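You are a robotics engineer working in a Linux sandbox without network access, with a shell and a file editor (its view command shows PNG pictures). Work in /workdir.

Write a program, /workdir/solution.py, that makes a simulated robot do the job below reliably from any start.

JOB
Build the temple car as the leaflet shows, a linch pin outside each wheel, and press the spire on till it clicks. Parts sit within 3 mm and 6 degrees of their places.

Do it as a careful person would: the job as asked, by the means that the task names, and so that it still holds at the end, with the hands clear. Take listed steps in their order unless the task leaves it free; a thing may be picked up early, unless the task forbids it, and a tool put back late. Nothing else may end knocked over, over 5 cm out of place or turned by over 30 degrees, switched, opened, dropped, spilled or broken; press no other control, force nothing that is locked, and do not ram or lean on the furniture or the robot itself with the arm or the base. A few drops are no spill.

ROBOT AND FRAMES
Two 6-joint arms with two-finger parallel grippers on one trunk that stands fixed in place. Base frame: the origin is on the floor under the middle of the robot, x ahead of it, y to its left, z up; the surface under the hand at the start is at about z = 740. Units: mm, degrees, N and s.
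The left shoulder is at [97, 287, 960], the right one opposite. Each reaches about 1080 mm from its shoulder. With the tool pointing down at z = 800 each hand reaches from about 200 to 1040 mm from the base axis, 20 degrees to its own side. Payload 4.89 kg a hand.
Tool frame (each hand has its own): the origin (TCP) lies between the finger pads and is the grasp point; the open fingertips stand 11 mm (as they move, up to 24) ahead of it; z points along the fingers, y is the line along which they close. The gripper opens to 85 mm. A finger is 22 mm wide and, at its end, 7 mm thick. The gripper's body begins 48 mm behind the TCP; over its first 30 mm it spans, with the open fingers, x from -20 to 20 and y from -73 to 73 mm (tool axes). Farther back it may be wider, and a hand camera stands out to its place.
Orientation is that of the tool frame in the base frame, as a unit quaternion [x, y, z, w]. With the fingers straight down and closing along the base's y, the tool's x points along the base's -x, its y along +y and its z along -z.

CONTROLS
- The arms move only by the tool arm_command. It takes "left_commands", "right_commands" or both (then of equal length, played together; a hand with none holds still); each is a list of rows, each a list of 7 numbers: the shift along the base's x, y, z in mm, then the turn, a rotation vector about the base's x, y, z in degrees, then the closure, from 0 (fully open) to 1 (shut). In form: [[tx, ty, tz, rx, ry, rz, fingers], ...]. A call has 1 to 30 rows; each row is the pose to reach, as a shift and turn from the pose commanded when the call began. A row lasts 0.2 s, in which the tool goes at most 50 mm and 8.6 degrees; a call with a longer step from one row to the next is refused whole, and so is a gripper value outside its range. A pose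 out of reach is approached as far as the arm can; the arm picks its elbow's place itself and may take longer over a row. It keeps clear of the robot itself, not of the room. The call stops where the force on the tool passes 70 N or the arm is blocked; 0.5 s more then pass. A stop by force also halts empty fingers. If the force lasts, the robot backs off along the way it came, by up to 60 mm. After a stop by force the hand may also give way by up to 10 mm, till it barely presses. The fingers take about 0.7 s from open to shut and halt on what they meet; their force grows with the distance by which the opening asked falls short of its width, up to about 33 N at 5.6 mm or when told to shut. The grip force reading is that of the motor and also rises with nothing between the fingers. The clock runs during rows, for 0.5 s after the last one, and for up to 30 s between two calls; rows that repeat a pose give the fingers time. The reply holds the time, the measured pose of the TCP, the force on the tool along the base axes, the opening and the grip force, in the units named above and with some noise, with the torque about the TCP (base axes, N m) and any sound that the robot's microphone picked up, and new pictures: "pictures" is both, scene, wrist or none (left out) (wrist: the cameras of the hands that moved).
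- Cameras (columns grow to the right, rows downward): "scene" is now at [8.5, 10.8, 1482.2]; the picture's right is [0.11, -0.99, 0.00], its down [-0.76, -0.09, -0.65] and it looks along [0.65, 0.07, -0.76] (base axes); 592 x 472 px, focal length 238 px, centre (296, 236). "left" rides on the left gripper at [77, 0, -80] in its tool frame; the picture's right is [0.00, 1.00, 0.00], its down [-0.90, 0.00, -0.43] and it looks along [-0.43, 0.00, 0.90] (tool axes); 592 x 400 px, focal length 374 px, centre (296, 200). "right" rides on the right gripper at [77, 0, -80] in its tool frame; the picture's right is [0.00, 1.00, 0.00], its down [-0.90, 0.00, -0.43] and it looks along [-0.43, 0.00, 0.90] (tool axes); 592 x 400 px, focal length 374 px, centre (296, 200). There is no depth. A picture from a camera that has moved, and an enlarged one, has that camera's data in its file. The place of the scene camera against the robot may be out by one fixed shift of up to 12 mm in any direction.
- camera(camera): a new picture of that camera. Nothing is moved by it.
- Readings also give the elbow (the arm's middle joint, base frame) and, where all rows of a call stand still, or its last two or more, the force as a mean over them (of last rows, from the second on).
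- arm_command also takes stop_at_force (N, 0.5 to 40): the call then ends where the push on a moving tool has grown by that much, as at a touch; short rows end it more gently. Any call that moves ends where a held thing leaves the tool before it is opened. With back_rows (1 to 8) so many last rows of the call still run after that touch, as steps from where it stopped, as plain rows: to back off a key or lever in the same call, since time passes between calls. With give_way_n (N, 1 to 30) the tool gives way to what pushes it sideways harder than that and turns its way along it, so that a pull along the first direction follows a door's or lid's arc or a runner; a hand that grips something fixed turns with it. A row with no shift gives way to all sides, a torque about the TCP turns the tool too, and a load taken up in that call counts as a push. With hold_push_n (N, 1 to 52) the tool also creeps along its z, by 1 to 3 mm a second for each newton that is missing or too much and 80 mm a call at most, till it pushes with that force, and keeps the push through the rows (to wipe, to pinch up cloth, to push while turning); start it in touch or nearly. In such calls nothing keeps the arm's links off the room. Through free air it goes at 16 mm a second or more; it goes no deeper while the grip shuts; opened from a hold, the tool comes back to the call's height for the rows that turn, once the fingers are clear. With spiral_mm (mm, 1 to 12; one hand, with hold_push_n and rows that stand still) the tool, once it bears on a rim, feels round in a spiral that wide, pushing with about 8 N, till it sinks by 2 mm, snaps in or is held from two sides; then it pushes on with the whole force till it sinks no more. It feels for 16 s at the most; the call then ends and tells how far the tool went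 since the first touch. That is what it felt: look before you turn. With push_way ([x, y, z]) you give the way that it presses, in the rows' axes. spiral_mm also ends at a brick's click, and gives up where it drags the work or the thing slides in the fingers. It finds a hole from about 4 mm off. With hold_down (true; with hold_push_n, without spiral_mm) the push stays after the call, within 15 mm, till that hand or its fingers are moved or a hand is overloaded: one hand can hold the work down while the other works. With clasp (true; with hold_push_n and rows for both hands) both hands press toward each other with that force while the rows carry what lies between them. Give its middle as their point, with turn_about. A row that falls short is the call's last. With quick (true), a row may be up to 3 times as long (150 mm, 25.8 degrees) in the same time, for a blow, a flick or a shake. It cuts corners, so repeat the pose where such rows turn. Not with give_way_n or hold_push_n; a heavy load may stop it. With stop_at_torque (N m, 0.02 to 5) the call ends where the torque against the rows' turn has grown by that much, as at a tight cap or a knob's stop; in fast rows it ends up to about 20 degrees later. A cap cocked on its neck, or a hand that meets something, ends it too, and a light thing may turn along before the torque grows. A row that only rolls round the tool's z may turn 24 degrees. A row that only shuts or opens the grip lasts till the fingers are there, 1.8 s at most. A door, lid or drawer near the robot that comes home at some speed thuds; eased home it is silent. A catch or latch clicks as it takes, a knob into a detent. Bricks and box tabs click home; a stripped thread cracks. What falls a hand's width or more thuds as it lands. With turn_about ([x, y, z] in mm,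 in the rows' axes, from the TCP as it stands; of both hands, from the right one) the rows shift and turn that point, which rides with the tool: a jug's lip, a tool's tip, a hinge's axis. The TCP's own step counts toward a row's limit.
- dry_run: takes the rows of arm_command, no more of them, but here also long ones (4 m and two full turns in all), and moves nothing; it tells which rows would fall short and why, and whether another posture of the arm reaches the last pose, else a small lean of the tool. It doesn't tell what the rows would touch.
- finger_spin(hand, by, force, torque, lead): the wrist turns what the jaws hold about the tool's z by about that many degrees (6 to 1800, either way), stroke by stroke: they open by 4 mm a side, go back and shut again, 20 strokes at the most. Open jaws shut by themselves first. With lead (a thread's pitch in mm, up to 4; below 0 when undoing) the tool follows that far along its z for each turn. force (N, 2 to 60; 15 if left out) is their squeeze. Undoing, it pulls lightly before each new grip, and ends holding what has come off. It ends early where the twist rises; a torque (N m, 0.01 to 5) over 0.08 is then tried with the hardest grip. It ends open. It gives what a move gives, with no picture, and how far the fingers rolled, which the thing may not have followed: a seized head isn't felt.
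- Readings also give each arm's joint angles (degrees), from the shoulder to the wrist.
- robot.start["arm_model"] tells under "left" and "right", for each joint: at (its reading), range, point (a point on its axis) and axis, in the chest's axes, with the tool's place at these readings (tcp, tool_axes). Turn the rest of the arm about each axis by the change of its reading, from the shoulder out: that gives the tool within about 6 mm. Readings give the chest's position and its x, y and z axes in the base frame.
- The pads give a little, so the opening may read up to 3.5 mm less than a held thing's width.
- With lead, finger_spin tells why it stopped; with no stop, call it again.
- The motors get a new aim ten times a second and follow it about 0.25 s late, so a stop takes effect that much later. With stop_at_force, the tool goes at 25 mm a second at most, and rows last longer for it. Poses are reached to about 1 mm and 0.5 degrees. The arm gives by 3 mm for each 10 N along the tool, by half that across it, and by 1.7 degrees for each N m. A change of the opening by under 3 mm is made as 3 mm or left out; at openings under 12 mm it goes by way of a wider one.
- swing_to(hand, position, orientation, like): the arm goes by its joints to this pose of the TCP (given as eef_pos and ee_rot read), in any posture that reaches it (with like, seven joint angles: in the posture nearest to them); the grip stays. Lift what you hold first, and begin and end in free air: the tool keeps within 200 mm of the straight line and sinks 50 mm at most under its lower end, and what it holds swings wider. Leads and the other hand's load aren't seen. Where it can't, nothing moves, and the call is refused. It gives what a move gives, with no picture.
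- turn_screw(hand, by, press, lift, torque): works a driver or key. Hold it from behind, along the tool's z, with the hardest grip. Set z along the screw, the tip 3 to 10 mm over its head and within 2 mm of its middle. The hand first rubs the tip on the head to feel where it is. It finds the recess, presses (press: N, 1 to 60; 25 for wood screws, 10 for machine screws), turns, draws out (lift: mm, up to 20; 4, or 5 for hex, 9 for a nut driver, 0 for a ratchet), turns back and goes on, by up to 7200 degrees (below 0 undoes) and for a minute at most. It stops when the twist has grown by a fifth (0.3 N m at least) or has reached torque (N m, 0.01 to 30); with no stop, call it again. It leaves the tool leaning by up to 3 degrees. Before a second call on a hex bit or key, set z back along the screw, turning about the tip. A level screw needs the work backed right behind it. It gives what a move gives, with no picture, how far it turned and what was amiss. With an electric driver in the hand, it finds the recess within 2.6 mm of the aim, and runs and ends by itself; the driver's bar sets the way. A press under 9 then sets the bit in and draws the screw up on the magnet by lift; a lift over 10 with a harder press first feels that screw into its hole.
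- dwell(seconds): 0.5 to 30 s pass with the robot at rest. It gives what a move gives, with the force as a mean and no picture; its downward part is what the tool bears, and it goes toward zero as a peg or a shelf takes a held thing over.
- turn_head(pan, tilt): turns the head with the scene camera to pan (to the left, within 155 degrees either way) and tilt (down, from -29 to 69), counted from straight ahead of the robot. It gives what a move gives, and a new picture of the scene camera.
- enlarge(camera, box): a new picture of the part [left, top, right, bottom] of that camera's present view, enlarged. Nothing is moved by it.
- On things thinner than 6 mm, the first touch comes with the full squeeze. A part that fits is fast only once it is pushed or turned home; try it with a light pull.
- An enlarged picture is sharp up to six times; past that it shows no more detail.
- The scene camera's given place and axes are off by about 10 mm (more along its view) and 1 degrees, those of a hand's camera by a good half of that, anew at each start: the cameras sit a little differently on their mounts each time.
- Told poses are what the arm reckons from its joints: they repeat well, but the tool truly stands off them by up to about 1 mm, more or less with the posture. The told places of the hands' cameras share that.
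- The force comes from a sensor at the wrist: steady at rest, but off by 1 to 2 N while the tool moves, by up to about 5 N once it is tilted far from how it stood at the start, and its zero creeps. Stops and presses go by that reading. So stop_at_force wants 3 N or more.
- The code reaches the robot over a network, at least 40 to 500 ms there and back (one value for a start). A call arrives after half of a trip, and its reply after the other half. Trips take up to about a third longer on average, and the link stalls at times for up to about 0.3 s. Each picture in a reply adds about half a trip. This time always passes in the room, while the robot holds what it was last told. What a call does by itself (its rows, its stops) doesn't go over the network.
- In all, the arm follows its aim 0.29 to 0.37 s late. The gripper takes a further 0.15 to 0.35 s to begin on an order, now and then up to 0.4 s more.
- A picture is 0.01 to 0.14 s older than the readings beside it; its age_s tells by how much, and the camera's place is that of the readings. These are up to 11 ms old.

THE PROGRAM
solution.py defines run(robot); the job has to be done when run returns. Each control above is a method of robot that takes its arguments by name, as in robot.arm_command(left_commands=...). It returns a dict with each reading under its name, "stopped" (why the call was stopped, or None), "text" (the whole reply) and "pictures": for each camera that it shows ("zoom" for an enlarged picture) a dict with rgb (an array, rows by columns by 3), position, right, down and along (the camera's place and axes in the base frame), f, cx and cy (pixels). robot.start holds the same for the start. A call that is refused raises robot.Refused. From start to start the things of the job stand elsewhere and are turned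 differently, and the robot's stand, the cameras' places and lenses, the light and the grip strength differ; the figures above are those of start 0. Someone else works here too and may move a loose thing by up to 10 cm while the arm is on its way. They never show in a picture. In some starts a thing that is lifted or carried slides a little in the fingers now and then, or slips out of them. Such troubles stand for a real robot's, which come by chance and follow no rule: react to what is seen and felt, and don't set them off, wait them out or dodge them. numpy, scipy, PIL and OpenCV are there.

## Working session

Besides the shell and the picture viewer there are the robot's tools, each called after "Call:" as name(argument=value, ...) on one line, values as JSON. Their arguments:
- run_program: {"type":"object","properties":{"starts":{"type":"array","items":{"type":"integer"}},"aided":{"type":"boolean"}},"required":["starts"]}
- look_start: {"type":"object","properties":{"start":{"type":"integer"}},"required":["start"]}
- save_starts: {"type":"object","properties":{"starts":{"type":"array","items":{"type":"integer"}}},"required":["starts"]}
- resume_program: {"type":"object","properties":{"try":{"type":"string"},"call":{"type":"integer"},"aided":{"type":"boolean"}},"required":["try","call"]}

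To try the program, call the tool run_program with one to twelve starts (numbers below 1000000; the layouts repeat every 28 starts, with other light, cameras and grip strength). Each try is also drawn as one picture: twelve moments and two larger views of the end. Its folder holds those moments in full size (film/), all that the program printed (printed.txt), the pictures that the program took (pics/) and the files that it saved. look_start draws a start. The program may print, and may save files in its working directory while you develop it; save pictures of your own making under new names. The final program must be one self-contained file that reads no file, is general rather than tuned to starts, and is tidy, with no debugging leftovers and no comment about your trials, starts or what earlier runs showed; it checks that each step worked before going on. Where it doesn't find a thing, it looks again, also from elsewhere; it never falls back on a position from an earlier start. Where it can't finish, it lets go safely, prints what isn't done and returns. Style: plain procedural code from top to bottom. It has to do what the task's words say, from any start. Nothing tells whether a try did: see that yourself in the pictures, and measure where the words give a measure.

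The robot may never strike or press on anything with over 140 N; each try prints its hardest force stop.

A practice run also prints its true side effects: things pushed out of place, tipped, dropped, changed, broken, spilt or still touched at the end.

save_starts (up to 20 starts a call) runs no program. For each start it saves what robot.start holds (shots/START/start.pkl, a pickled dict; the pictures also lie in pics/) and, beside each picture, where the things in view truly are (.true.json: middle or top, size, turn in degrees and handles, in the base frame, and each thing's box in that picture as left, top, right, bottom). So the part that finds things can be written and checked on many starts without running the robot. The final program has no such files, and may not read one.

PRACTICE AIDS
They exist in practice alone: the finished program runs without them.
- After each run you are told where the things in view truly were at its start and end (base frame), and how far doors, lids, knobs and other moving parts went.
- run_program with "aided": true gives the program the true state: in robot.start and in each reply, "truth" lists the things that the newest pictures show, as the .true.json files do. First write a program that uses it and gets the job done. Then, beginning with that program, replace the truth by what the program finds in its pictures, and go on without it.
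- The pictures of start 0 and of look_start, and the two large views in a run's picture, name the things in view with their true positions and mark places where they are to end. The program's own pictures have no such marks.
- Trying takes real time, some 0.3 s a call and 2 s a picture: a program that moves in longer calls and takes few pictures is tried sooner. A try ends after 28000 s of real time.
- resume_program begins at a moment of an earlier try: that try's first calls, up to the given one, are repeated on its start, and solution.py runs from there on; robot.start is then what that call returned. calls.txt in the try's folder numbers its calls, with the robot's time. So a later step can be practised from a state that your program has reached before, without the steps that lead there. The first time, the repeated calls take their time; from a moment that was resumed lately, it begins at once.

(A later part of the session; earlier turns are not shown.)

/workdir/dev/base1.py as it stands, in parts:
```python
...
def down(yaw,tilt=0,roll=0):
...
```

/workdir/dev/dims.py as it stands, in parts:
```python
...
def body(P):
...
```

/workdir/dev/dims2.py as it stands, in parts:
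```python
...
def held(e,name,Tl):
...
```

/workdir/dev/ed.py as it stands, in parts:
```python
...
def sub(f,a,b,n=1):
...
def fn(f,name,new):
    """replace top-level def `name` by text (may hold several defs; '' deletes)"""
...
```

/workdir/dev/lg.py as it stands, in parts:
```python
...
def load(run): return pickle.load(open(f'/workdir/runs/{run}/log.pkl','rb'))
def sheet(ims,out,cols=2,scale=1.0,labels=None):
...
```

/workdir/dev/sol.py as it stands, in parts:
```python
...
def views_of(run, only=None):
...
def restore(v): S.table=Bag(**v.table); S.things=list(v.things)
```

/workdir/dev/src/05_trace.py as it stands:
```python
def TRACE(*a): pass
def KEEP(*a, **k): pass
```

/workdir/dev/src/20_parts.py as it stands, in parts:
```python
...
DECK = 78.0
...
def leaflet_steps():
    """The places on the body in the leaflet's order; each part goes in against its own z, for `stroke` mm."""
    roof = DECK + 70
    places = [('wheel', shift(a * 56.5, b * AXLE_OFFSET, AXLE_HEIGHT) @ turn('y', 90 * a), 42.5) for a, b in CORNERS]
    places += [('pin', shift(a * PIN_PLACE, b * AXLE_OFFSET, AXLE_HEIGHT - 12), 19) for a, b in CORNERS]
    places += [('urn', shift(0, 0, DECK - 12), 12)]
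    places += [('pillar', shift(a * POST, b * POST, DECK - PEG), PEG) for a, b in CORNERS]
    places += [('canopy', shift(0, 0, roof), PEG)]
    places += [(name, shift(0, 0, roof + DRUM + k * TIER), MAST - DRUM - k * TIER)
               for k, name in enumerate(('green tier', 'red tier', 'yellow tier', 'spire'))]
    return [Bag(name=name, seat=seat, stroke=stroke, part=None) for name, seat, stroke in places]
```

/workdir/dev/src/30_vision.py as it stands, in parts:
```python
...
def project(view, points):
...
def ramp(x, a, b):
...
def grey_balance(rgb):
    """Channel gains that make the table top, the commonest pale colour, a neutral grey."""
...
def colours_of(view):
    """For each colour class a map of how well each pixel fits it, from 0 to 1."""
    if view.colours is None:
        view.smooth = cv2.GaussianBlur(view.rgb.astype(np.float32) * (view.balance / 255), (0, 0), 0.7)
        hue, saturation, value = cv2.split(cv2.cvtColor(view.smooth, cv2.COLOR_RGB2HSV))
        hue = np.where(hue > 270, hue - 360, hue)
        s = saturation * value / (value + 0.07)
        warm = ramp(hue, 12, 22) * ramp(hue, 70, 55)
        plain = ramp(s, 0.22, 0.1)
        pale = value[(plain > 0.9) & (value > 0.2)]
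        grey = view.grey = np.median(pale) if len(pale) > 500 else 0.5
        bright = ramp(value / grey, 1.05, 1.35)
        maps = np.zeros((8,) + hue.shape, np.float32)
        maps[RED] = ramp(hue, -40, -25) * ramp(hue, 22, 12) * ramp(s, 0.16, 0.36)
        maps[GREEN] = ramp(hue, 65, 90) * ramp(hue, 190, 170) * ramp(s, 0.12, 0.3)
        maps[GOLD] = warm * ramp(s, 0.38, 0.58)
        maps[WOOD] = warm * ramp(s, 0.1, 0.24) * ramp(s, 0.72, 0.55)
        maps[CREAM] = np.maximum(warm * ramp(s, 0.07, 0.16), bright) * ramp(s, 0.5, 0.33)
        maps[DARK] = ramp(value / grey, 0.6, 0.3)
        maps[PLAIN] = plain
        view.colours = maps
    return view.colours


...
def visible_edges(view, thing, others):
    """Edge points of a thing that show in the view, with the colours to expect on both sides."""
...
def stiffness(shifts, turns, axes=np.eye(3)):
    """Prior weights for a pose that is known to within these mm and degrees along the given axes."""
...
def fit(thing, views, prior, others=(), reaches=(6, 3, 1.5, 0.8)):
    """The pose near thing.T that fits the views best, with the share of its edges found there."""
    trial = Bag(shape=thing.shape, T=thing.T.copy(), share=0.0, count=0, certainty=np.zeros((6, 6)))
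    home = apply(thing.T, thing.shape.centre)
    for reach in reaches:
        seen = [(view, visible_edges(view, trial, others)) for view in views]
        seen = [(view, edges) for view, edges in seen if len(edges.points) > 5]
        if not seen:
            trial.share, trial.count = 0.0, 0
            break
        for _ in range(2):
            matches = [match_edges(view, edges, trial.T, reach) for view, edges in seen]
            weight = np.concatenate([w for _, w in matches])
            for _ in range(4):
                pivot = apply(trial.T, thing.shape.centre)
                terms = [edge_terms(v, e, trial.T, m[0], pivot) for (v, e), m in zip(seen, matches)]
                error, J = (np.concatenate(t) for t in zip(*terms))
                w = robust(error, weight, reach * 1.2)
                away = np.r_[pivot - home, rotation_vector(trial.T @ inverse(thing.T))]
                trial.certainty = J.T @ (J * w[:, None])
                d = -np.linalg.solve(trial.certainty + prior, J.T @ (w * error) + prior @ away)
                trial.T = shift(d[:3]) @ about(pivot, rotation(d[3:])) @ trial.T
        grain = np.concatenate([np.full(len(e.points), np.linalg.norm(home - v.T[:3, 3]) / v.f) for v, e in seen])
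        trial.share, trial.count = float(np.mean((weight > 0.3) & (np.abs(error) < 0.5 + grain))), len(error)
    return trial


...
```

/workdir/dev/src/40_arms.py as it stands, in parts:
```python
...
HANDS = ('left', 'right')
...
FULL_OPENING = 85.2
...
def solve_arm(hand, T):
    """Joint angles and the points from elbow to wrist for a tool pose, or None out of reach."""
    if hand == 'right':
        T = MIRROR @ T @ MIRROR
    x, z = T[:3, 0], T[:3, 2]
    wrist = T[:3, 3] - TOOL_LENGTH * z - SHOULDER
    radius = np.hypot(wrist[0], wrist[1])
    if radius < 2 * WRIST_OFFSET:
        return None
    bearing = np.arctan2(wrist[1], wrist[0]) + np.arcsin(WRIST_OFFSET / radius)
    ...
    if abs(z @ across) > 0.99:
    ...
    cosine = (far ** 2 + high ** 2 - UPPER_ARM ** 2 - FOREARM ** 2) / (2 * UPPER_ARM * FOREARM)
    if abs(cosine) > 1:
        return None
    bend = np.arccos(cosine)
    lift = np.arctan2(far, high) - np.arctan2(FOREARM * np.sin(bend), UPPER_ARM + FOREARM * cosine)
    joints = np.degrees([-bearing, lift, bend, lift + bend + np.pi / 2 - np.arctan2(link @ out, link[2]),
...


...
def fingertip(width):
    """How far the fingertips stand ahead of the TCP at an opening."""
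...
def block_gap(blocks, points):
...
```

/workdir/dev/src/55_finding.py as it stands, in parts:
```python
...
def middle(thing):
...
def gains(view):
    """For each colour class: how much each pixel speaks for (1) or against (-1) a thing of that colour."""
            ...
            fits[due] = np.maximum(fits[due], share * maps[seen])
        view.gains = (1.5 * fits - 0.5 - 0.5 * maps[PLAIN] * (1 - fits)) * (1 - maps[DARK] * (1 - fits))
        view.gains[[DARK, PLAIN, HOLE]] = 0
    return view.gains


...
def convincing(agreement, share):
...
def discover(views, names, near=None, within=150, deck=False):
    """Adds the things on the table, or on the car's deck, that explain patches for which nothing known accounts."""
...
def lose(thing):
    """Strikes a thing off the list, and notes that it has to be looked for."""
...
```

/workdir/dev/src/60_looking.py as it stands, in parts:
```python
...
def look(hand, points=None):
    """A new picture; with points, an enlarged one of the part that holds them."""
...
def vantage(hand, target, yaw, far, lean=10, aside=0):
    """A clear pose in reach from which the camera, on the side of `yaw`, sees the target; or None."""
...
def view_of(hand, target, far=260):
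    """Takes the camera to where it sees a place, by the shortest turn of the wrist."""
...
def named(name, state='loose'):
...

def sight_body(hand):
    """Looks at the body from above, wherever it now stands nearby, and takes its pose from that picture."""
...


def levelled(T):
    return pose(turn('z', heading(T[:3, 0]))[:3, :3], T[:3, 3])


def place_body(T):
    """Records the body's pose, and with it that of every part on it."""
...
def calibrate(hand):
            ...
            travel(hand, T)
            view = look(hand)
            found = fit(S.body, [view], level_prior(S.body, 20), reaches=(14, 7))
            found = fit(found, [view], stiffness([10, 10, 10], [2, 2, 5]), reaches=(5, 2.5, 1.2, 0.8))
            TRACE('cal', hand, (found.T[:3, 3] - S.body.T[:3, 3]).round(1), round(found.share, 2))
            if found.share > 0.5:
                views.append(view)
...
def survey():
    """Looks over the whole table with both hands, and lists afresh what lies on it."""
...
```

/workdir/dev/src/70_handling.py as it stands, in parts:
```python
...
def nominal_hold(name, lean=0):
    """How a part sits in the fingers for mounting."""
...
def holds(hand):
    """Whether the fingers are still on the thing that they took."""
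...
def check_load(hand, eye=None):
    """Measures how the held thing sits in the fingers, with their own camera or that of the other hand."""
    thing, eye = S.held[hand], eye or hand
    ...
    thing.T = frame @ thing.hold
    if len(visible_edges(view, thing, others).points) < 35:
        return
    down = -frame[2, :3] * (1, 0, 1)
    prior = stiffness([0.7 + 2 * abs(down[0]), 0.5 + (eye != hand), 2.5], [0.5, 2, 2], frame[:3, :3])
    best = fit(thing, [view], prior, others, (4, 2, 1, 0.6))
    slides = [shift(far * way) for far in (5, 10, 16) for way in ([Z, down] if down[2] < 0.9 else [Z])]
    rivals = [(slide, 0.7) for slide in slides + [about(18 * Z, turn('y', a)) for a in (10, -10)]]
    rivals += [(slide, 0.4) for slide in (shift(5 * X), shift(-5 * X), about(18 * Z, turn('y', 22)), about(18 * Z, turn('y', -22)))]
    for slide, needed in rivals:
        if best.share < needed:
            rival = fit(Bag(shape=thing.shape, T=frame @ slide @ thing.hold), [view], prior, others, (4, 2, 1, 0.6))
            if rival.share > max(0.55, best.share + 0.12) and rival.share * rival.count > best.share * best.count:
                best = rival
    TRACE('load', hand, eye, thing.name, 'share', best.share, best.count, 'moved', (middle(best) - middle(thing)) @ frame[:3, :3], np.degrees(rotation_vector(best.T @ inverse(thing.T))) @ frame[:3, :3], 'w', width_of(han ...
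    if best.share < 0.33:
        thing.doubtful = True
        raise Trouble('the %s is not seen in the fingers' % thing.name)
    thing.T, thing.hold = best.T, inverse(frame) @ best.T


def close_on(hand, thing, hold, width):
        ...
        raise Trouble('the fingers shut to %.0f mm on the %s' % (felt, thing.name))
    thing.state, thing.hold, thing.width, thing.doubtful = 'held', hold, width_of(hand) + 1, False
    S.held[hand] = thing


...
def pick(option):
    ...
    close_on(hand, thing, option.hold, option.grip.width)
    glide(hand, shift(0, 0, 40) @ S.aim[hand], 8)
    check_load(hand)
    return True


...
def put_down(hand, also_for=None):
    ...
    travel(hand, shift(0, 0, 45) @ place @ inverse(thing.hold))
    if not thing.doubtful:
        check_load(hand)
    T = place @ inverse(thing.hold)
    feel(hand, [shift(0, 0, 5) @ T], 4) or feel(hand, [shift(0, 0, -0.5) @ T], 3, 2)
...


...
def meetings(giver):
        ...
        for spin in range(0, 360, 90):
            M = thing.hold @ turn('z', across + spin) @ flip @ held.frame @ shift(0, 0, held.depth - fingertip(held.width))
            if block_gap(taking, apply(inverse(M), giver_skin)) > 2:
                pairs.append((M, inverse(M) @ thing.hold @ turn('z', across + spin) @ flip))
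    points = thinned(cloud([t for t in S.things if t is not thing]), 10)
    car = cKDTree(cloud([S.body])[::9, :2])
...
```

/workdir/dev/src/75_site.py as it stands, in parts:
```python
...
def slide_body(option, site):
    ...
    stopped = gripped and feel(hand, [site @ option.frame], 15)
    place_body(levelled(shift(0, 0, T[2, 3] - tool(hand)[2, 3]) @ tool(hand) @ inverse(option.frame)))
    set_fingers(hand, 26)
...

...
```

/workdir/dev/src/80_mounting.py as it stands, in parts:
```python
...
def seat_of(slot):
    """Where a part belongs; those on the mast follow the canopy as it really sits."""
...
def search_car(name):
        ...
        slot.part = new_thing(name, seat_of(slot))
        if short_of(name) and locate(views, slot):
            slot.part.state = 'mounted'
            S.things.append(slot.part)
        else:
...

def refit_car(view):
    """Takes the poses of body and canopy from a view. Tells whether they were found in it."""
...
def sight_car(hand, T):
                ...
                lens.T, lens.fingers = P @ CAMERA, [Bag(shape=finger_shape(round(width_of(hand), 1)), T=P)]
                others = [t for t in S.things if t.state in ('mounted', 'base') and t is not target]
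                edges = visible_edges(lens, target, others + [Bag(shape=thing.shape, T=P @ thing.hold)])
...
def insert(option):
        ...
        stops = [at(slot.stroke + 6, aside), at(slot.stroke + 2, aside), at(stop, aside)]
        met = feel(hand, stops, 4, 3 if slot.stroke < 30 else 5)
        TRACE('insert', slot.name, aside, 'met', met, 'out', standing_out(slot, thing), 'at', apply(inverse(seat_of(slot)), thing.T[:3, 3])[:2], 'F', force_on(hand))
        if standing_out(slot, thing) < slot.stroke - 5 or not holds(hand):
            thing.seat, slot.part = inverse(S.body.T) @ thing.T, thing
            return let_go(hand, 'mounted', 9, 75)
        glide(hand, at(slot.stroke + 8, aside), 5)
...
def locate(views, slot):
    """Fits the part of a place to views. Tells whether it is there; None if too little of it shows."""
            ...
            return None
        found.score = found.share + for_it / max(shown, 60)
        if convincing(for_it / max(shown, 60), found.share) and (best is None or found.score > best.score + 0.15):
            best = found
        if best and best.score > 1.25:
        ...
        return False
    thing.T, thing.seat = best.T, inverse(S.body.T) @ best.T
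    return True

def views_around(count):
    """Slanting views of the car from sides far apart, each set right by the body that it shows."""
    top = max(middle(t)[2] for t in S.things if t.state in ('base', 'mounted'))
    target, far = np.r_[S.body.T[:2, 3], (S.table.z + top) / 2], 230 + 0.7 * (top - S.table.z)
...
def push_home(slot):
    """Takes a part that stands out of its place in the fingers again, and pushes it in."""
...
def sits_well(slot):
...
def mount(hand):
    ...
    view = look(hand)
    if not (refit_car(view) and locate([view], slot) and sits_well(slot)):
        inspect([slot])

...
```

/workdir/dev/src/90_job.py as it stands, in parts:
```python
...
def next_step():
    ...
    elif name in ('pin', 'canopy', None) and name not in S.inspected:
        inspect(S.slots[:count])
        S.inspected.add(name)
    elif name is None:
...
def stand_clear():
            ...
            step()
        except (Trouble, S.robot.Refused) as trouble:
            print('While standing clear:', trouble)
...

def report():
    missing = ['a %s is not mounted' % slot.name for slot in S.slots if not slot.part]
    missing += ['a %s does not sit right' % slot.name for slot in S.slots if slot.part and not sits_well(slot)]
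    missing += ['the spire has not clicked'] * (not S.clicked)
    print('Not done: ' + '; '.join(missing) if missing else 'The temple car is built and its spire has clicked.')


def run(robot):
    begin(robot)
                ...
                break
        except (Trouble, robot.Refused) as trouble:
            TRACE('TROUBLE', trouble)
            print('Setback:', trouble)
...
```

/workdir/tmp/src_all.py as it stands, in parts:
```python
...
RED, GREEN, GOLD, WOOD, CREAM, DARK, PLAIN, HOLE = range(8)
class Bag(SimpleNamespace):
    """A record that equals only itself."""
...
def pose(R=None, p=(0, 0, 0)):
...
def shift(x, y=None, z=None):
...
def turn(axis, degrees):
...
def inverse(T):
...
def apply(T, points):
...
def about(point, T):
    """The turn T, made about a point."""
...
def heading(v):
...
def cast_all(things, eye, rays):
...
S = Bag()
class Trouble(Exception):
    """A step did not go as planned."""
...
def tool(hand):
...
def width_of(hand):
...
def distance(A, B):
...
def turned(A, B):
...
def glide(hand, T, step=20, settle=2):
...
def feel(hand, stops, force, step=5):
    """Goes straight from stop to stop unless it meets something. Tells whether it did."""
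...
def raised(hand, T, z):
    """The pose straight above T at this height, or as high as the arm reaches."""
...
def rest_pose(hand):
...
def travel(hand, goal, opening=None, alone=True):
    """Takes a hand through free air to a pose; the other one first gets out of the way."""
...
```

View /workdir/tmp/v.png

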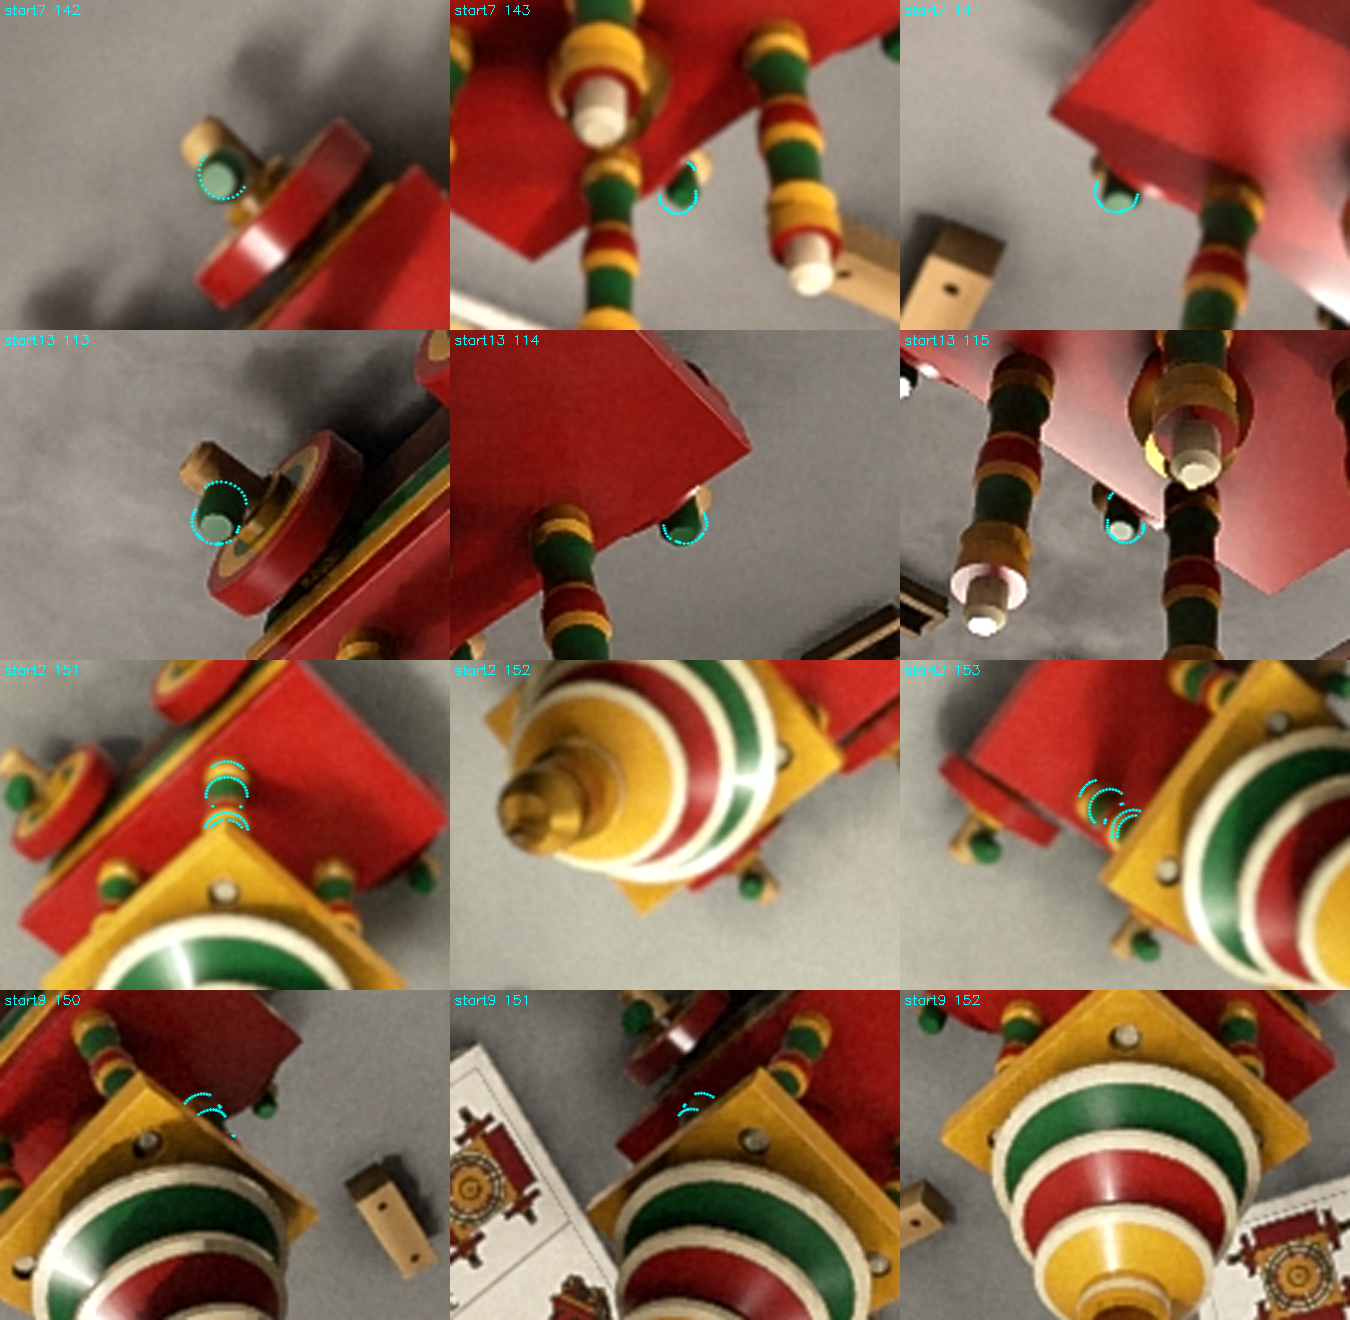

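```bash
cd /workdir/dev; cp -r src ../tmp/src_016; cat > /tmp/e1.py <<'EOF'
from ed import *
# --- arms
sub('40_arms.py', """    if abs(cosine) > 1:
        return None
    bend = np.arccos(cosine)
""", """    if abs(cosine) > 1.1:
        return None
    bend = np.arccos(np.clip(cosine, -1, 1))
""")
# --- glare is neutral
sub('30_vision.py', "        view.colours = maps\n", "        view.colours, view.glare = maps, ramp(value / grey, 1.25, 1.6) * plain\n")
sub('55_finding.py', """        view.gains = (1.5 * fits - 0.5 - 0.5 * maps[PLAIN] * (1 - fits)) * (1 - maps[DARK] * (1 - fits))
""", """        unclear = np.maximum(maps[DARK], view.glare)
        view.gains = (1.5 * fits - 0.5 - 0.5 * maps[PLAIN] * (1 - fits)) * (1 - unclear * (1 - fits))
""")
# --- finding the car again
fn('60_looking.py', 'sight_body', '''
def car_parts():
    return [t for t in S.things if t.state in ('base', 'mounted')]


def seek_car(view, span=150):
    """The pose near the recorded one at which the car's colours from above agree best with a view, and how well."""
    ticks = np.arange(-87.5, 88, 7)
    eye = middle(S.body) + 1e4 * Z
    rays = apply(S.body.T, [(x, y, DECK) for x in ticks for y in ticks]) - eye
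    rays /= np.linalg.norm(rays, axis=1, keepdims=True)
    depth, colour = cast_all(car_parts(), eye, rays)
    points, colour = eye + depth[colour < DARK, None] * rays[colour < DARK], colour[colour < DARK]
    table = np.pad(gains(view), ((0, 0), (1, 1), (1, 1)))
    move, yaws = np.eye(4), np.arange(-180, 180, 9)
    for step in (10, 2.5):
        ticks = np.arange(-span, span + 1, step)
        shifts = np.stack(np.meshgrid(ticks, ticks, [0]), -1).reshape(-1, 3) + move[:3, 3]
        scores = np.zeros((len(yaws), len(shifts)))
        for score, yaw in zip(scores, yaws):
            moved = apply(about(middle(S.body), turn('z', yaw)), points) + shifts[:, None]
            q = (project(view, moved) + 1).astype(int).clip(0, np.array(table.shape[:0:-1]) - 1)
            score += table[colour, q[..., 1], q[..., 0]].mean(1) - abs(yaw) / 4000
        i, k = np.unravel_index(scores.argmax(), scores.shape)
        move, yaw, yaws, span = shift(shifts[k]), yaws[i], yaws[i] + np.arange(-8, 9, 2), 12.5
    return move @ about(middle(S.body), turn('z', yaw)) @ S.body.T, scores.max()


def refit_car(view, least=0.55):
    """Takes the poses of body and canopy from a view. Tells whether either was found in it."""
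    slack = 8
    for thing in [S.body] + named('canopy', 'mounted'):
        prior = stiffness([slack, slack, 0.15], [0.03, 0.03, 0.5 + slack / 2])
        found = fit(thing, [view], prior, [t for t in S.things if t is not thing], (6, 3, 1.5, 0.8)[slack < 8:])
        TRACE('car', thing.name, found.share, found.count, 'moved', found.T[:3, 3] - thing.T[:3, 3], turned(found.T, thing.T))
        if found.share > least and found.count > 50:
            if slack == 8:
                place_body(levelled(found.T @ inverse(thing.T) @ S.body.T))
            if thing is not S.body:
                thing.T = found.T
            slack = 1
    return slack == 1


def sight_body(hand):
    """Looks at the car from above, wherever it now stands nearby, and takes its pose from that picture."""
    before = S.body.T
    for far in (260, 380, 480):
        view = view_of(hand, middle(S.body), far + max(middle(t)[2] for t in car_parts()) - S.table.z)
        if not S.calibrated[hand]:
            view.balance = S.balance[hand] = grey_balance(view.rgb)
        T, agreement = seek_car(view)
        TRACE('seek', T[:3, 3] - before[:3, 3], turned(T, before), agreement)
        place_body(T)
        if agreement > 0.35 and refit_car(view, 0.25):
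            S.ready = S.ready and distance(S.body.T, before) < 15 and turned(S.body.T, before) < 8
            return
        place_body(before)
    raise Trouble('the car body is not where it was seen')
''')
sub('60_looking.py', "    return pose(turn('z', heading(T[:3, 0]))[:3, :3], T[:3, 3])", "    return shift(*T[:2, 3], S.table.z) @ turn('z', heading(T[:3, 0]))")
sub('75_site.py', "levelled(shift(0, 0, T[2, 3] - tool(hand)[2, 3]) @ tool(hand) @ inverse(option.frame))", "levelled(tool(hand) @ inverse(option.frame))")
fn('80_mounting.py', 'refit_car', '')
sub('80_mounting.py', "others = [t for t in S.things if t.state in ('mounted', 'base') and t is not target]", "others = [t for t in car_parts() if t is not target]")
sub('80_mounting.py', "top = max(middle(t)[2] for t in S.things if t.state in ('base', 'mounted'))", "top = max(middle(t)[2] for t in car_parts())")
# --- load check
sub('70_handling.py', """    slides = [shift(far * way) for far in (5, 10, 16) for way in ([Z, down] if down[2] < 0.9 else [Z])]
    rivals = [(slide, 0.7) for slide in slides + [about(18 * Z, turn('y', a)) for a in (10, -10)]]
    rivals += [(slide, 0.4) for slide in (shift(5 * X), shift(-5 * X), about(18 * Z, turn('y', 22)), about(18 * Z, turn('y', -22)))]
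    for slide, needed in rivals:
        if best.share < needed:
            rival = fit(Bag(shape=thing.shape, T=frame @ slide @ thing.hold), [view], prior, others, (4, 2, 1, 0.6))
            if rival.share > max(0.55, best.share + 0.12) and rival.share * rival.count > best.share * best.count:
                best = rival
""", """    slides = [(shift(far * way), 0.7, 0.55) for far in (5, 10, 16) for way in [down, Z][:1 + int(down[2] < 0.9)]]
    slides += [(about(18 * Z, turn('y', a)), 0.4, 0.65) for a in (10, -10, 22, -22)]
    slides += [(shift(far * X), 0.4, 0.65) for far in (5, -5)]
    for slide, poor, needed in slides:
        if best.share < poor:
            rival = fit(Bag(shape=thing.shape, T=frame @ slide @ thing.hold), [view], prior, others, (4, 2, 1, 0.6))
            if rival.share > max(needed, best.share + 0.12) and rival.share * rival.count > best.share * best.count:
                best = rival
""")
sub('70_handling.py', """    if best.share < 0.33:
        thing.doubtful = True
        raise Trouble('the %s is not seen in the fingers' % thing.name)
    thing.T, thing.hold = best.T, inverse(frame) @ best.T
""", """    if best.share > 0.33:
        thing.T, thing.hold, thing.seen = best.T, inverse(frame) @ best.T, True
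    return best.share > 0.33
""")
sub('70_handling.py', """    if len(visible_edges(view, thing, others).points) < 35:
        return
""", """    if len(visible_edges(view, thing, others).points) < 35:
        return True
""")
sub('70_handling.py', '''"""Measures how the held thing sits in the fingers, with their own camera or that of the other hand."""''', '''"""Measures how the held thing sits in the fingers, with their own camera or the other one. False if it is amiss."""''')
sub('70_handling.py', ", thing.hold, thing.seen = best.T, inverse(frame) @ best.T, True", ", thing.hold = best.T, inverse(frame) @ best.T")
sub('70_handling.py', "    thing.state, thing.hold, thing.width, thing.doubtful = 'held', hold, width_of(hand) + 1, False\n", "    thing.state, thing.hold, thing.width = 'held', hold, width_of(hand) + 1\n")
sub('70_handling.py', """    glide(hand, shift(0, 0, 40) @ S.aim[hand], 8)
    check_load(hand)
    return True
""", """    for _ in range(2):
        glide(hand, raised(hand, S.aim[hand], S.aim[hand][2, 3] + 40), 8)
        if check_load(hand):
            return True
    raise Trouble('the %s is not seen in the fingers' % thing.name)
""")
sub('70_handling.py', """    if not thing.doubtful:
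        check_load(hand)
""", "    check_load(hand)\n")
# --- handover with less depth where the hands come close
sub('70_handling.py', """            M = thing.hold @ turn('z', across + spin) @ flip @ held.frame @ shift(0, 0, held.depth - fingertip(held.width))
            if block_gap(taking, apply(inverse(M), giver_skin)) > 2:
                pairs.append((M, inverse(M) @ thing.hold @ turn('z', across + spin) @ flip))
""", """            part = thing.hold @ turn('z', across + spin) @ flip
            depths = [part @ inverse(nominal_hold(thing.name)) @ shift(0, 0, -less) for less in (0, 1, 2, 3)]
            gaps = [min(3, block_gap(taking, apply(inverse(M), giver_skin))) for M in depths]
            if max(gaps) > 1.5:
                M = depths[np.argmax(gaps)]
                pairs.append((M, inverse(M) @ part))
""")
# --- inspection
fn('80_mounting.py', 'inspect', '''
def look_closely(slot):
    """Looks at one place from nearby, from several sides if need be. Tells whether its part shows there."""
    outside = heading(S.body.T[:3, :3] @ (slot.seat[:3, 3] + 1e-3 * X))
    for yaw in outside + np.array([-30, 30, -75, 75]):
        spots = [(hand, T) for far in (220, 300) for hand in sorted(HANDS, key=lambda h: -distance(S.aim[h], rest_pose(h)))
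                 for T in [vantage(hand, middle(slot.part), yaw, far, -15)] if T is not None]
        for hand, T in spots[:1]:
            travel(hand, T, FULL_OPENING)
            refit_car(look(hand))
            points = np.concatenate([apply(seat_of(slot) @ shift(0, 0, out), slot.part.shape.skin) for out in (-5, 20)])
            if locate([look(hand, points)], slot):
                return True
    return False


def lies_elsewhere(name):
    """Whether more parts of a name lie about than there are free places for."""
    survey()
    if count_over(name) < 1:
        views = views_around(3)
        for deck in (False, True):
            discover(views, [name], middle(S.body), 200, deck)
    return count_over(name) > 0


def settle(slot):
    """Looks closely at a doubtful place: pushes home a part that stands out, and frees the place if it is empty."""
    for last in (False, False, True):
        slot.seen = look_closely(slot)
        if not slot.seen and (not slot.felt or lies_elsewhere(slot.name)):
            lose(slot.part)
            slot.part = None
            raise Trouble('the %s is not in its place' % slot.name)
        if last or not slot.seen or sits_well(slot):
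            return
        push_home(slot)


def inspect(slots):
    """Looks at these places from several sides, and sees to the doubtful ones."""
    views = views_around(3)
    for slot in [slot for slot in slots if locate(views, slot) is False or not sits_well(slot)]:
        settle(slot)
''')
sub('80_mounting.py', """    view = look(hand)
    if not (refit_car(view) and locate([view], slot) and sits_well(slot)):
        inspect([slot])
""", """    view = look(hand)
    slot.seen = bool(refit_car(view) and locate([view], slot))
    if not (slot.seen and sits_well(slot)):
        settle(slot)
""")
sub('80_mounting.py', "            thing.seat, slot.part = inverse(S.body.T) @ thing.T, thing\n", "            thing.seat, slot.part, slot.felt = inverse(S.body.T) @ thing.T, thing, holds(hand)\n")
sub('80_mounting.py', "        met = feel(hand, stops,", "        feel(hand, stops,")
sub('80_mounting.py', "aside, 'met', met, 'out'", "aside, 'out'")
sub('80_mounting.py', "            slot.part.state = 'mounted'\n", "            slot.part.state, slot.seen, slot.felt = 'mounted', True, False\n")
sub('20_parts.py', "stroke=stroke, part=None)", "stroke=stroke, part=None, seen=False, felt=False)")
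fn('55_finding.py', 'short_of', '''
def count_over(name):
    """How many more things of a name are listed than the leaflet asks for."""
    return sum(t.name == name for t in S.things) - sum(slot.name == name for slot in S.slots)


def short_of(name):
    return count_over(name) < 0
''')
sub('90_job.py', "        inspect(S.slots[:count])\n", "        inspect([slot for slot in S.slots[:count] if name or slot.name not in ('urn', 'pillar')])\n")
fn('90_job.py', 'report', '''
def report():
    missing = ['%s not mounted' % slot.name for slot in S.slots if not slot.part]
    missing += ['%s put in but not seen there' % slot.name for slot in S.slots if slot.part and not slot.seen]
    missing += ['%s not sitting right' % slot.name for slot in S.slots if slot.part and not sits_well(slot)]
    missing += ['spire not clicked'] * (not S.clicked)
    print('Not done: ' + '; '.join(missing) if missing else 'The temple car is built and its spire has clicked.')
''')
sub('90_job.py', "        except (Trouble, robot.Refused) as trouble:\n            TRACE('TROUBLE', trouble)", "        except (Trouble, robot.Refused, ValueError) as trouble:\n            TRACE('TROUBLE', trouble, '' if isinstance(trouble, Trouble) else traceback.format_exc())")
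sub('90_job.py', "except (Trouble, S.robot.Refused) as trouble:", "except (Trouble, S.robot.Refused, ValueError) as trouble:")
sub('80_mounting.py', "    thing.T, thing.seat = best.T, inverse(S.body.T) @ best.T\n    return True", "    thing.T, thing.seat, slot.seen = best.T, inverse(S.body.T) @ best.T, True\n    return True")
sub('80_mounting.py', "            slot.part.state, slot.seen, slot.felt = 'mounted', True, False\n", "            slot.part.state, slot.felt = 'mounted', False\n")
sub('80_mounting.py', """    slot.seen = bool(refit_car(view) and locate([view], slot))
    if not (slot.seen and sits_well(slot)):
""", """    if not (refit_car(view) and locate([view], slot) and sits_well(slot)):
""")
sub('80_mounting.py', "        if convincing(for_it / max(shown, 60), found.share) and (best", "        agreement = for_it / max(shown, 60)\n        if (convincing(agreement, found.share) or agreement > 0.1 and found.share > 0.75) \\\n                and (best")
sub('80_mounting.py', "        found.score = found.share + for_it / max(shown, 60)\n        agreement = for_it / max(shown, 60)\n", "        agreement = for_it / max(shown, 60)\n        found.score = found.share + agreement\n")
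EOF
python3 /tmp/e1.py; sed -i 's/^def TRACE/import traceback\ndef TRACE/' src/05_trace.py; cat build.py
cat > t19.py <<'EOF'
from sol import *
import sys,time
np.set_printoptions(precision=1,suppress=True,linewidth=200)
# seek_car on logged overhead views, with the recorded car displaced
rng=np.random.default_rng(0)
for run in sys.argv[1:]:
    f=open(f'/workdir/runs/{run}/views.pkl','rb'); idx=[]; k=0
    while True:
        try: d=pickle.load(f)
        except Exception: break
        if 'sight_body' in d['caller']: idx.append(k)
        k+=1
    idx=idx[:2]+idx[2:][-2:]
    V=views_of(run,idx)
    for i in idx:
        v=V[i]; restore(v); S.body=named('body','base')[0]; T0=S.body.T.copy()
        if i<12: v.balance=grey_balance(v.rgb)
        place_body(shift(*rng.uniform(-70,70,2),0)@T0@turn('z',rng.uniform(-30,30)))
        t=time.time(); T,a=seek_car(v); t=time.time()-t; place_body(T)
        log=[]; TRACE=lambda *a:log.append('%s %.2f %d'%a[1:4])
        ok=refit_car(v,.25)
        print(run,i,len(car_parts()),'agree %.2f'%a,T[:3,3]-T0[:3,3],'%.1f'%turned(T,T0),'->',ok,S.body.T[:3,3]-T0[:3,3],'%.1f'%turned(S.body.T,T0),log,'%.1fs'%t)
EOF
export OMP_NUM_THREADS=1; python3 t19.py 016_start{2,3,4,5,6,7,8,9,10,11,12,13}
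```

```text
import sys,glob,os
def source(skip=()):
    fs=[f for f in sorted(glob.glob('/workdir/dev/src/*.py')) if os.path.basename(f)[:2] not in skip]
    return '\n\n'.join(open(f).read().strip('\n')+'\n' for f in fs)
if __name__=='__main__':
    s=source()
    for extra in sys.argv[1:]: s+='\n\n'+open(extra).read()
    open('/workdir/solution.py','w').write(s)
    print(len(s.splitlines()),'lines')Traceback (most recent call last):
  File "/tmp/e1.py", line 1, in <module>
    from ed import *
ModuleNotFoundError: No module named 'ed'
Traceback (most recent call last):
  File "/workdir/dev/t19.py", line 19, in <module>
    t=time.time(); T,a=seek_car(v); t=time.time()-t; place_body(T)
                       ^^^^^^^^
NameError: name 'seek_car' is not defined
```

```bash
cd /workdir/dev; export OMP_NUM_THREADS=1; PYTHONPATH=. python3 /tmp/e1.py && python3 t19.py 016_start{2,3,4,5,6,7,8,9,10,11,12,13}
```

```text
016_start2 1 1 agree 0.83 [-13.3   5.3   0. ] 0.5 -> True [-12.8   5.7   0. ] 0.0 [] 0.8s
016_start2 8 1 agree 0.94 [-2.7 -1.1  0. ] 0.2 -> True [-1.8 -1.4  0. ] 0.0 [] 0.7s
016_start2 124 15 agree 0.05 [149.9  47.1   0. ] 32.4 -> False [149.9  47.1   0. ] 32.4 [] 1.0s
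016_start2 125 15 agree -0.09 [215.9 206.7   0. ] 25.2 -> False [215.9 206.7   0. ] 25.2 [] 1.0s
016_start3 1 1 agree 0.80 [25.   4.7  0. ] 0.2 -> True [22.7  7.5 -0. ] 0.3 [] 0.7s
016_start3 8 1 agree 0.86 [-0.4 -1.7  0. ] 1.5 -> True [-0.8 -1.5  0. ] 0.5 [] 0.6s
016_start3 23 1 agree 0.87 [-0.5 -0.8  0. ] 0.7 -> True [ 0.1 -0.  -0.1] 0.0 [] 0.6s
016_start3 25 1 agree 0.90 [-2.6 -1.1  0. ] 0.2 -> True [-0.  -0.4 -0.5] 0.2 [] 0.7s
016_start4 1 1 agree 0.92 [18.7 -6.3  0. ] 1.2 -> True [19.3 -4.6  0. ] 0.8 [] 0.6s
016_start4 8 1 agree 0.93 [2.3 1.  0. ] 0.0 -> True [2.8 0.6 0. ] 0.2 [] 0.6s
016_start4 27 1 agree 0.90 [ 1.4 -0.6  0. ] 0.1 -> True [-0.1  0.2  0.3] 0.0 [] 0.7s
016_start4 29 1 agree 0.88 [-4.  1.  0.] 0.4 -> True [-0.4  0.3  0. ] 0.2 [] 0.8s
016_start5 1 1 agree 0.88 [ 3.  -5.5  0. ] 1.0 -> True [ 3.3 -5.  -0. ] 0.2 [] 0.8s
016_start5 8 1 agree 0.90 [10.1 -2.5  0. ] 0.3 -> True [ 7.7 -3.5  0. ] 0.4 [] 0.7s
016_start5 27 1 agree 0.91 [-1.8 -0.2  0. ] 0.5 -> True [-0.   0.5 -0.1] 0.1 [] 0.7s
016_start5 29 1 agree 0.88 [ 2.1 -0.7  0. ] 0.4 -> True [ 0.3  0.2 -0. ] 0.2 [] 0.7s
016_start6 1 1 agree 0.79 [-18.2  -3.4   0. ] 2.8 -> True [-18.7  -4.4   0. ] 0.8 [] 0.8s
016_start6 7 1 agree 0.79 [-1.5  2.7  0. ] 2.5 -> True [-0.2 -1.   0. ] 0.1 [] 0.7s
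016_start6 29 1 agree 0.88 [-0.4  1.   0. ] 1.0 -> True [-0.   0.1 -0. ] 0.0 [] 0.8s
016_start6 31 1 agree 0.90 [ 1.5 -0.2  0. ] 0.1 -> True [ 0.1  0.  -0.3] 0.2 [] 0.7s
016_start7 1 1 agree 0.92 [-20.9 -12.2   0. ] 0.4 -> True [-21.1 -16.7  -0. ] 0.4 [] 0.8s
016_start7 8 1 agree 0.91 [-1.3 -3.2  0. ] 0.7 -> True [-0.9 -4.5  0. ] 0.2 [] 0.8s
016_start7 27 1 agree 0.93 [0.4 1.9 0. ] 0.9 -> True [0.  0.3 0.2] 0.0 [] 0.8s
016_start7 29 1 agree 0.92 [-0.2 -1.9  0. ] 0.6 -> True [ 0.1  0.5 -0.2] 0.1 [] 0.7s
016_start8 1 1 agree 0.89 [ 16.7 -21.4   0. ] 0.0 -> True [ 17.4 -19.6  -0. ] 0.4 [] 0.7s
016_start8 8 1 agree 0.91 [-5.5 -5.7  0. ] 1.3 -> True [-4.7 -4.4  0. ] 0.2 [] 0.7s
016_start8 154 15 agree 0.03 [132.9 119.4   0. ] 17.5 -> False [132.9 119.4   0. ] 17.5 [] 1.0s
016_start8 155 15 agree -0.04 [77.1 26.6  0. ] 8.1 -> False [77.1 26.6  0. ] 8.1 [] 1.0s
016_start9 1 1 agree 0.84 [-6.9 22.8  0. ] 1.7 -> True [-5.9 20.8  0. ] 1.2 [] 0.7s
016_start9 8 1 agree 0.92 [3.  1.1 0. ] 0.3 -> True [ 3.6 -0.5  0. ] 0.2 [] 0.7s
016_start9 23 1 agree 0.93 [-0.2  0.5  0. ] 0.1 -> True [0.  0.  0.4] 0.0 [] 0.7s
016_start9 25 1 agree 0.87 [-1.6  4.9  0. ] 0.4 -> True [-0.9 -0.1 -0.3] 0.1 [] 0.8s
016_start10 1 1 agree 0.83 [-9.2 11.2  0. ] 0.4 -> True [-9.7  9.2  0. ] 0.2 [] 0.8s
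016_start10 8 1 agree 0.81 [0.1 2.2 0. ] 0.1 -> True [-1.7 -1.1  0. ] 0.4 [] 0.7s
016_start11 1 1 agree 0.92 [ 7.3 11.8  0. ] 2.0 -> True [ 6.4 12.4 -0. ] 1.4 [] 0.8s
016_start11 8 1 agree 0.91 [3. 7. 0.] 0.9 -> True [0.6 6.1 0. ] 0.3 [] 0.8s
016_start11 127 16 agree 0.29 [-201.8  -45.     0. ] 83.9 -> False [-201.8  -45.     0. ] 83.9 [] 1.1s
016_start11 128 16 agree 0.39 [-228.5 -131.8    0. ] 88.0 -> False [-228.5 -131.8    0. ] 88.0 [] 1.1s
016_start12 1 1 agree 0.93 [-18.9 -30.7   0. ] 1.3 -> True [-20.3 -29.3  -0. ] 0.8 [] 0.7s
016_start12 7 1 agree 0.93 [ 6.8 -2.2  0. ] 1.0 -> True [ 4.8 -2.3  0. ] 0.0 [] 0.7s
016_start12 197 15 agree 0.09 [-1.8 -2.3  0. ] 1.0 -> True [-0.5 -0.4  0. ] 0.5 [] 0.9s
016_start12 198 15 agree 0.03 [-153.8 -193.8    0. ] 46.5 -> False [-153.8 -193.8    0. ] 46.5 [] 1.0s
016_start13 1 1 agree 0.86 [6.8 9.1 0. ] 0.5 -> True [7.1 9.  0. ] 0.7 [] 0.7s
016_start13 8 1 agree 0.87 [-2.1  2.1  0. ] 0.8 -> True [-1.5  2.7  0. ] 0.1 [] 0.7s
```

```bash
cd /workdir/dev; export OMP_NUM_THREADS=1; cat > /tmp/a.py <<'EOF'
from sol import *
ims=[];l=[]
for run,i in (('016_start2',124),('016_start2',125),('016_start11',127),('016_start12',198)):
    v=views_of(run,[i])[i]; ims.append(v.rgb); l.append(run+' %d'%i)
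sheet(ims,'/workdir/tmp/v.png',2,0.8,l)
EOF
PYTHONPATH=. python3 /tmp/a.py
```

```text
Traceback (most recent call last):
  File "/tmp/a.py", line 1, in <module>
    from sol import *
  File "/workdir/dev/sol.py", line 2, in <module>
    exec(compile(build.source(),'/workdir/tmp/src_all.py','exec'))
    ~~~~^^^^^^^^^^^^^^^^^^^^^^^^^^^^^^^^^^^^^^^^^^^^^^^^^^^^^^^^^^
  File "/workdir/tmp/src_all.py", line 5, in <module>
    import cv2
ModuleNotFoundError: No module named 'cv2'
```

View /workdir/tmp/v.png

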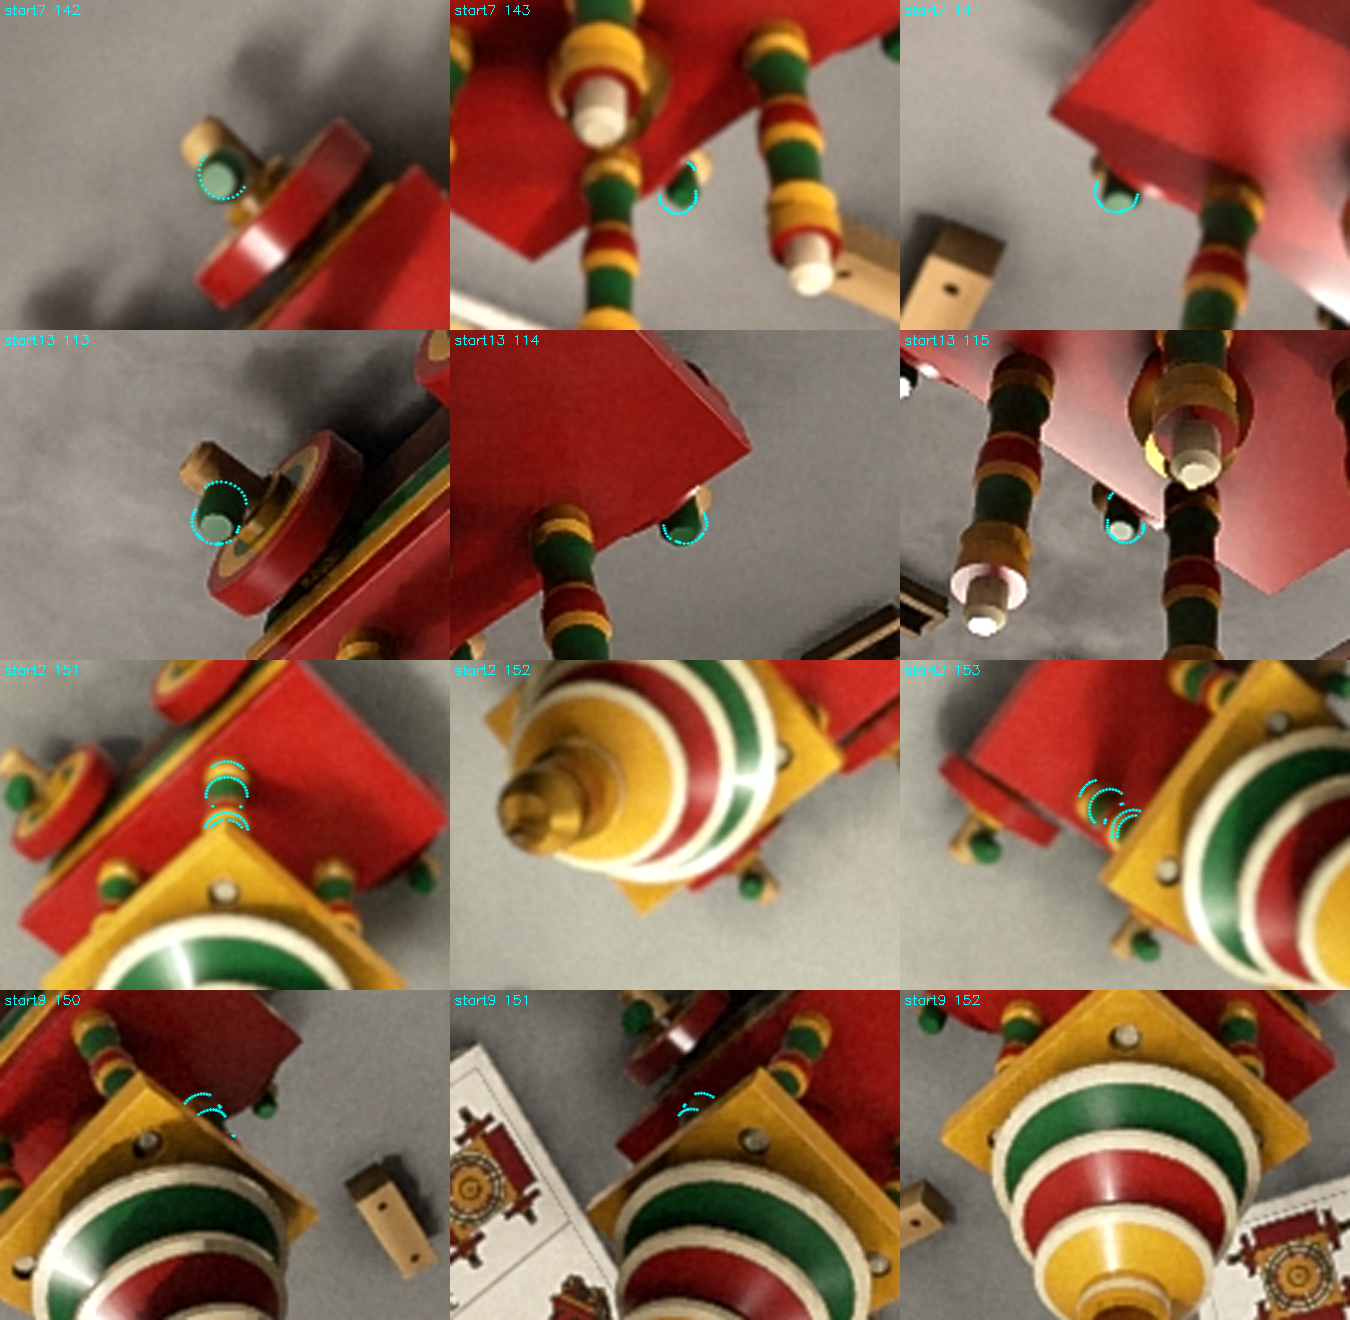

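```bash
cd /workdir/dev; export OMP_NUM_THREADS=1; python3 - < /tmp/a.py
```

```text
(no output)
```

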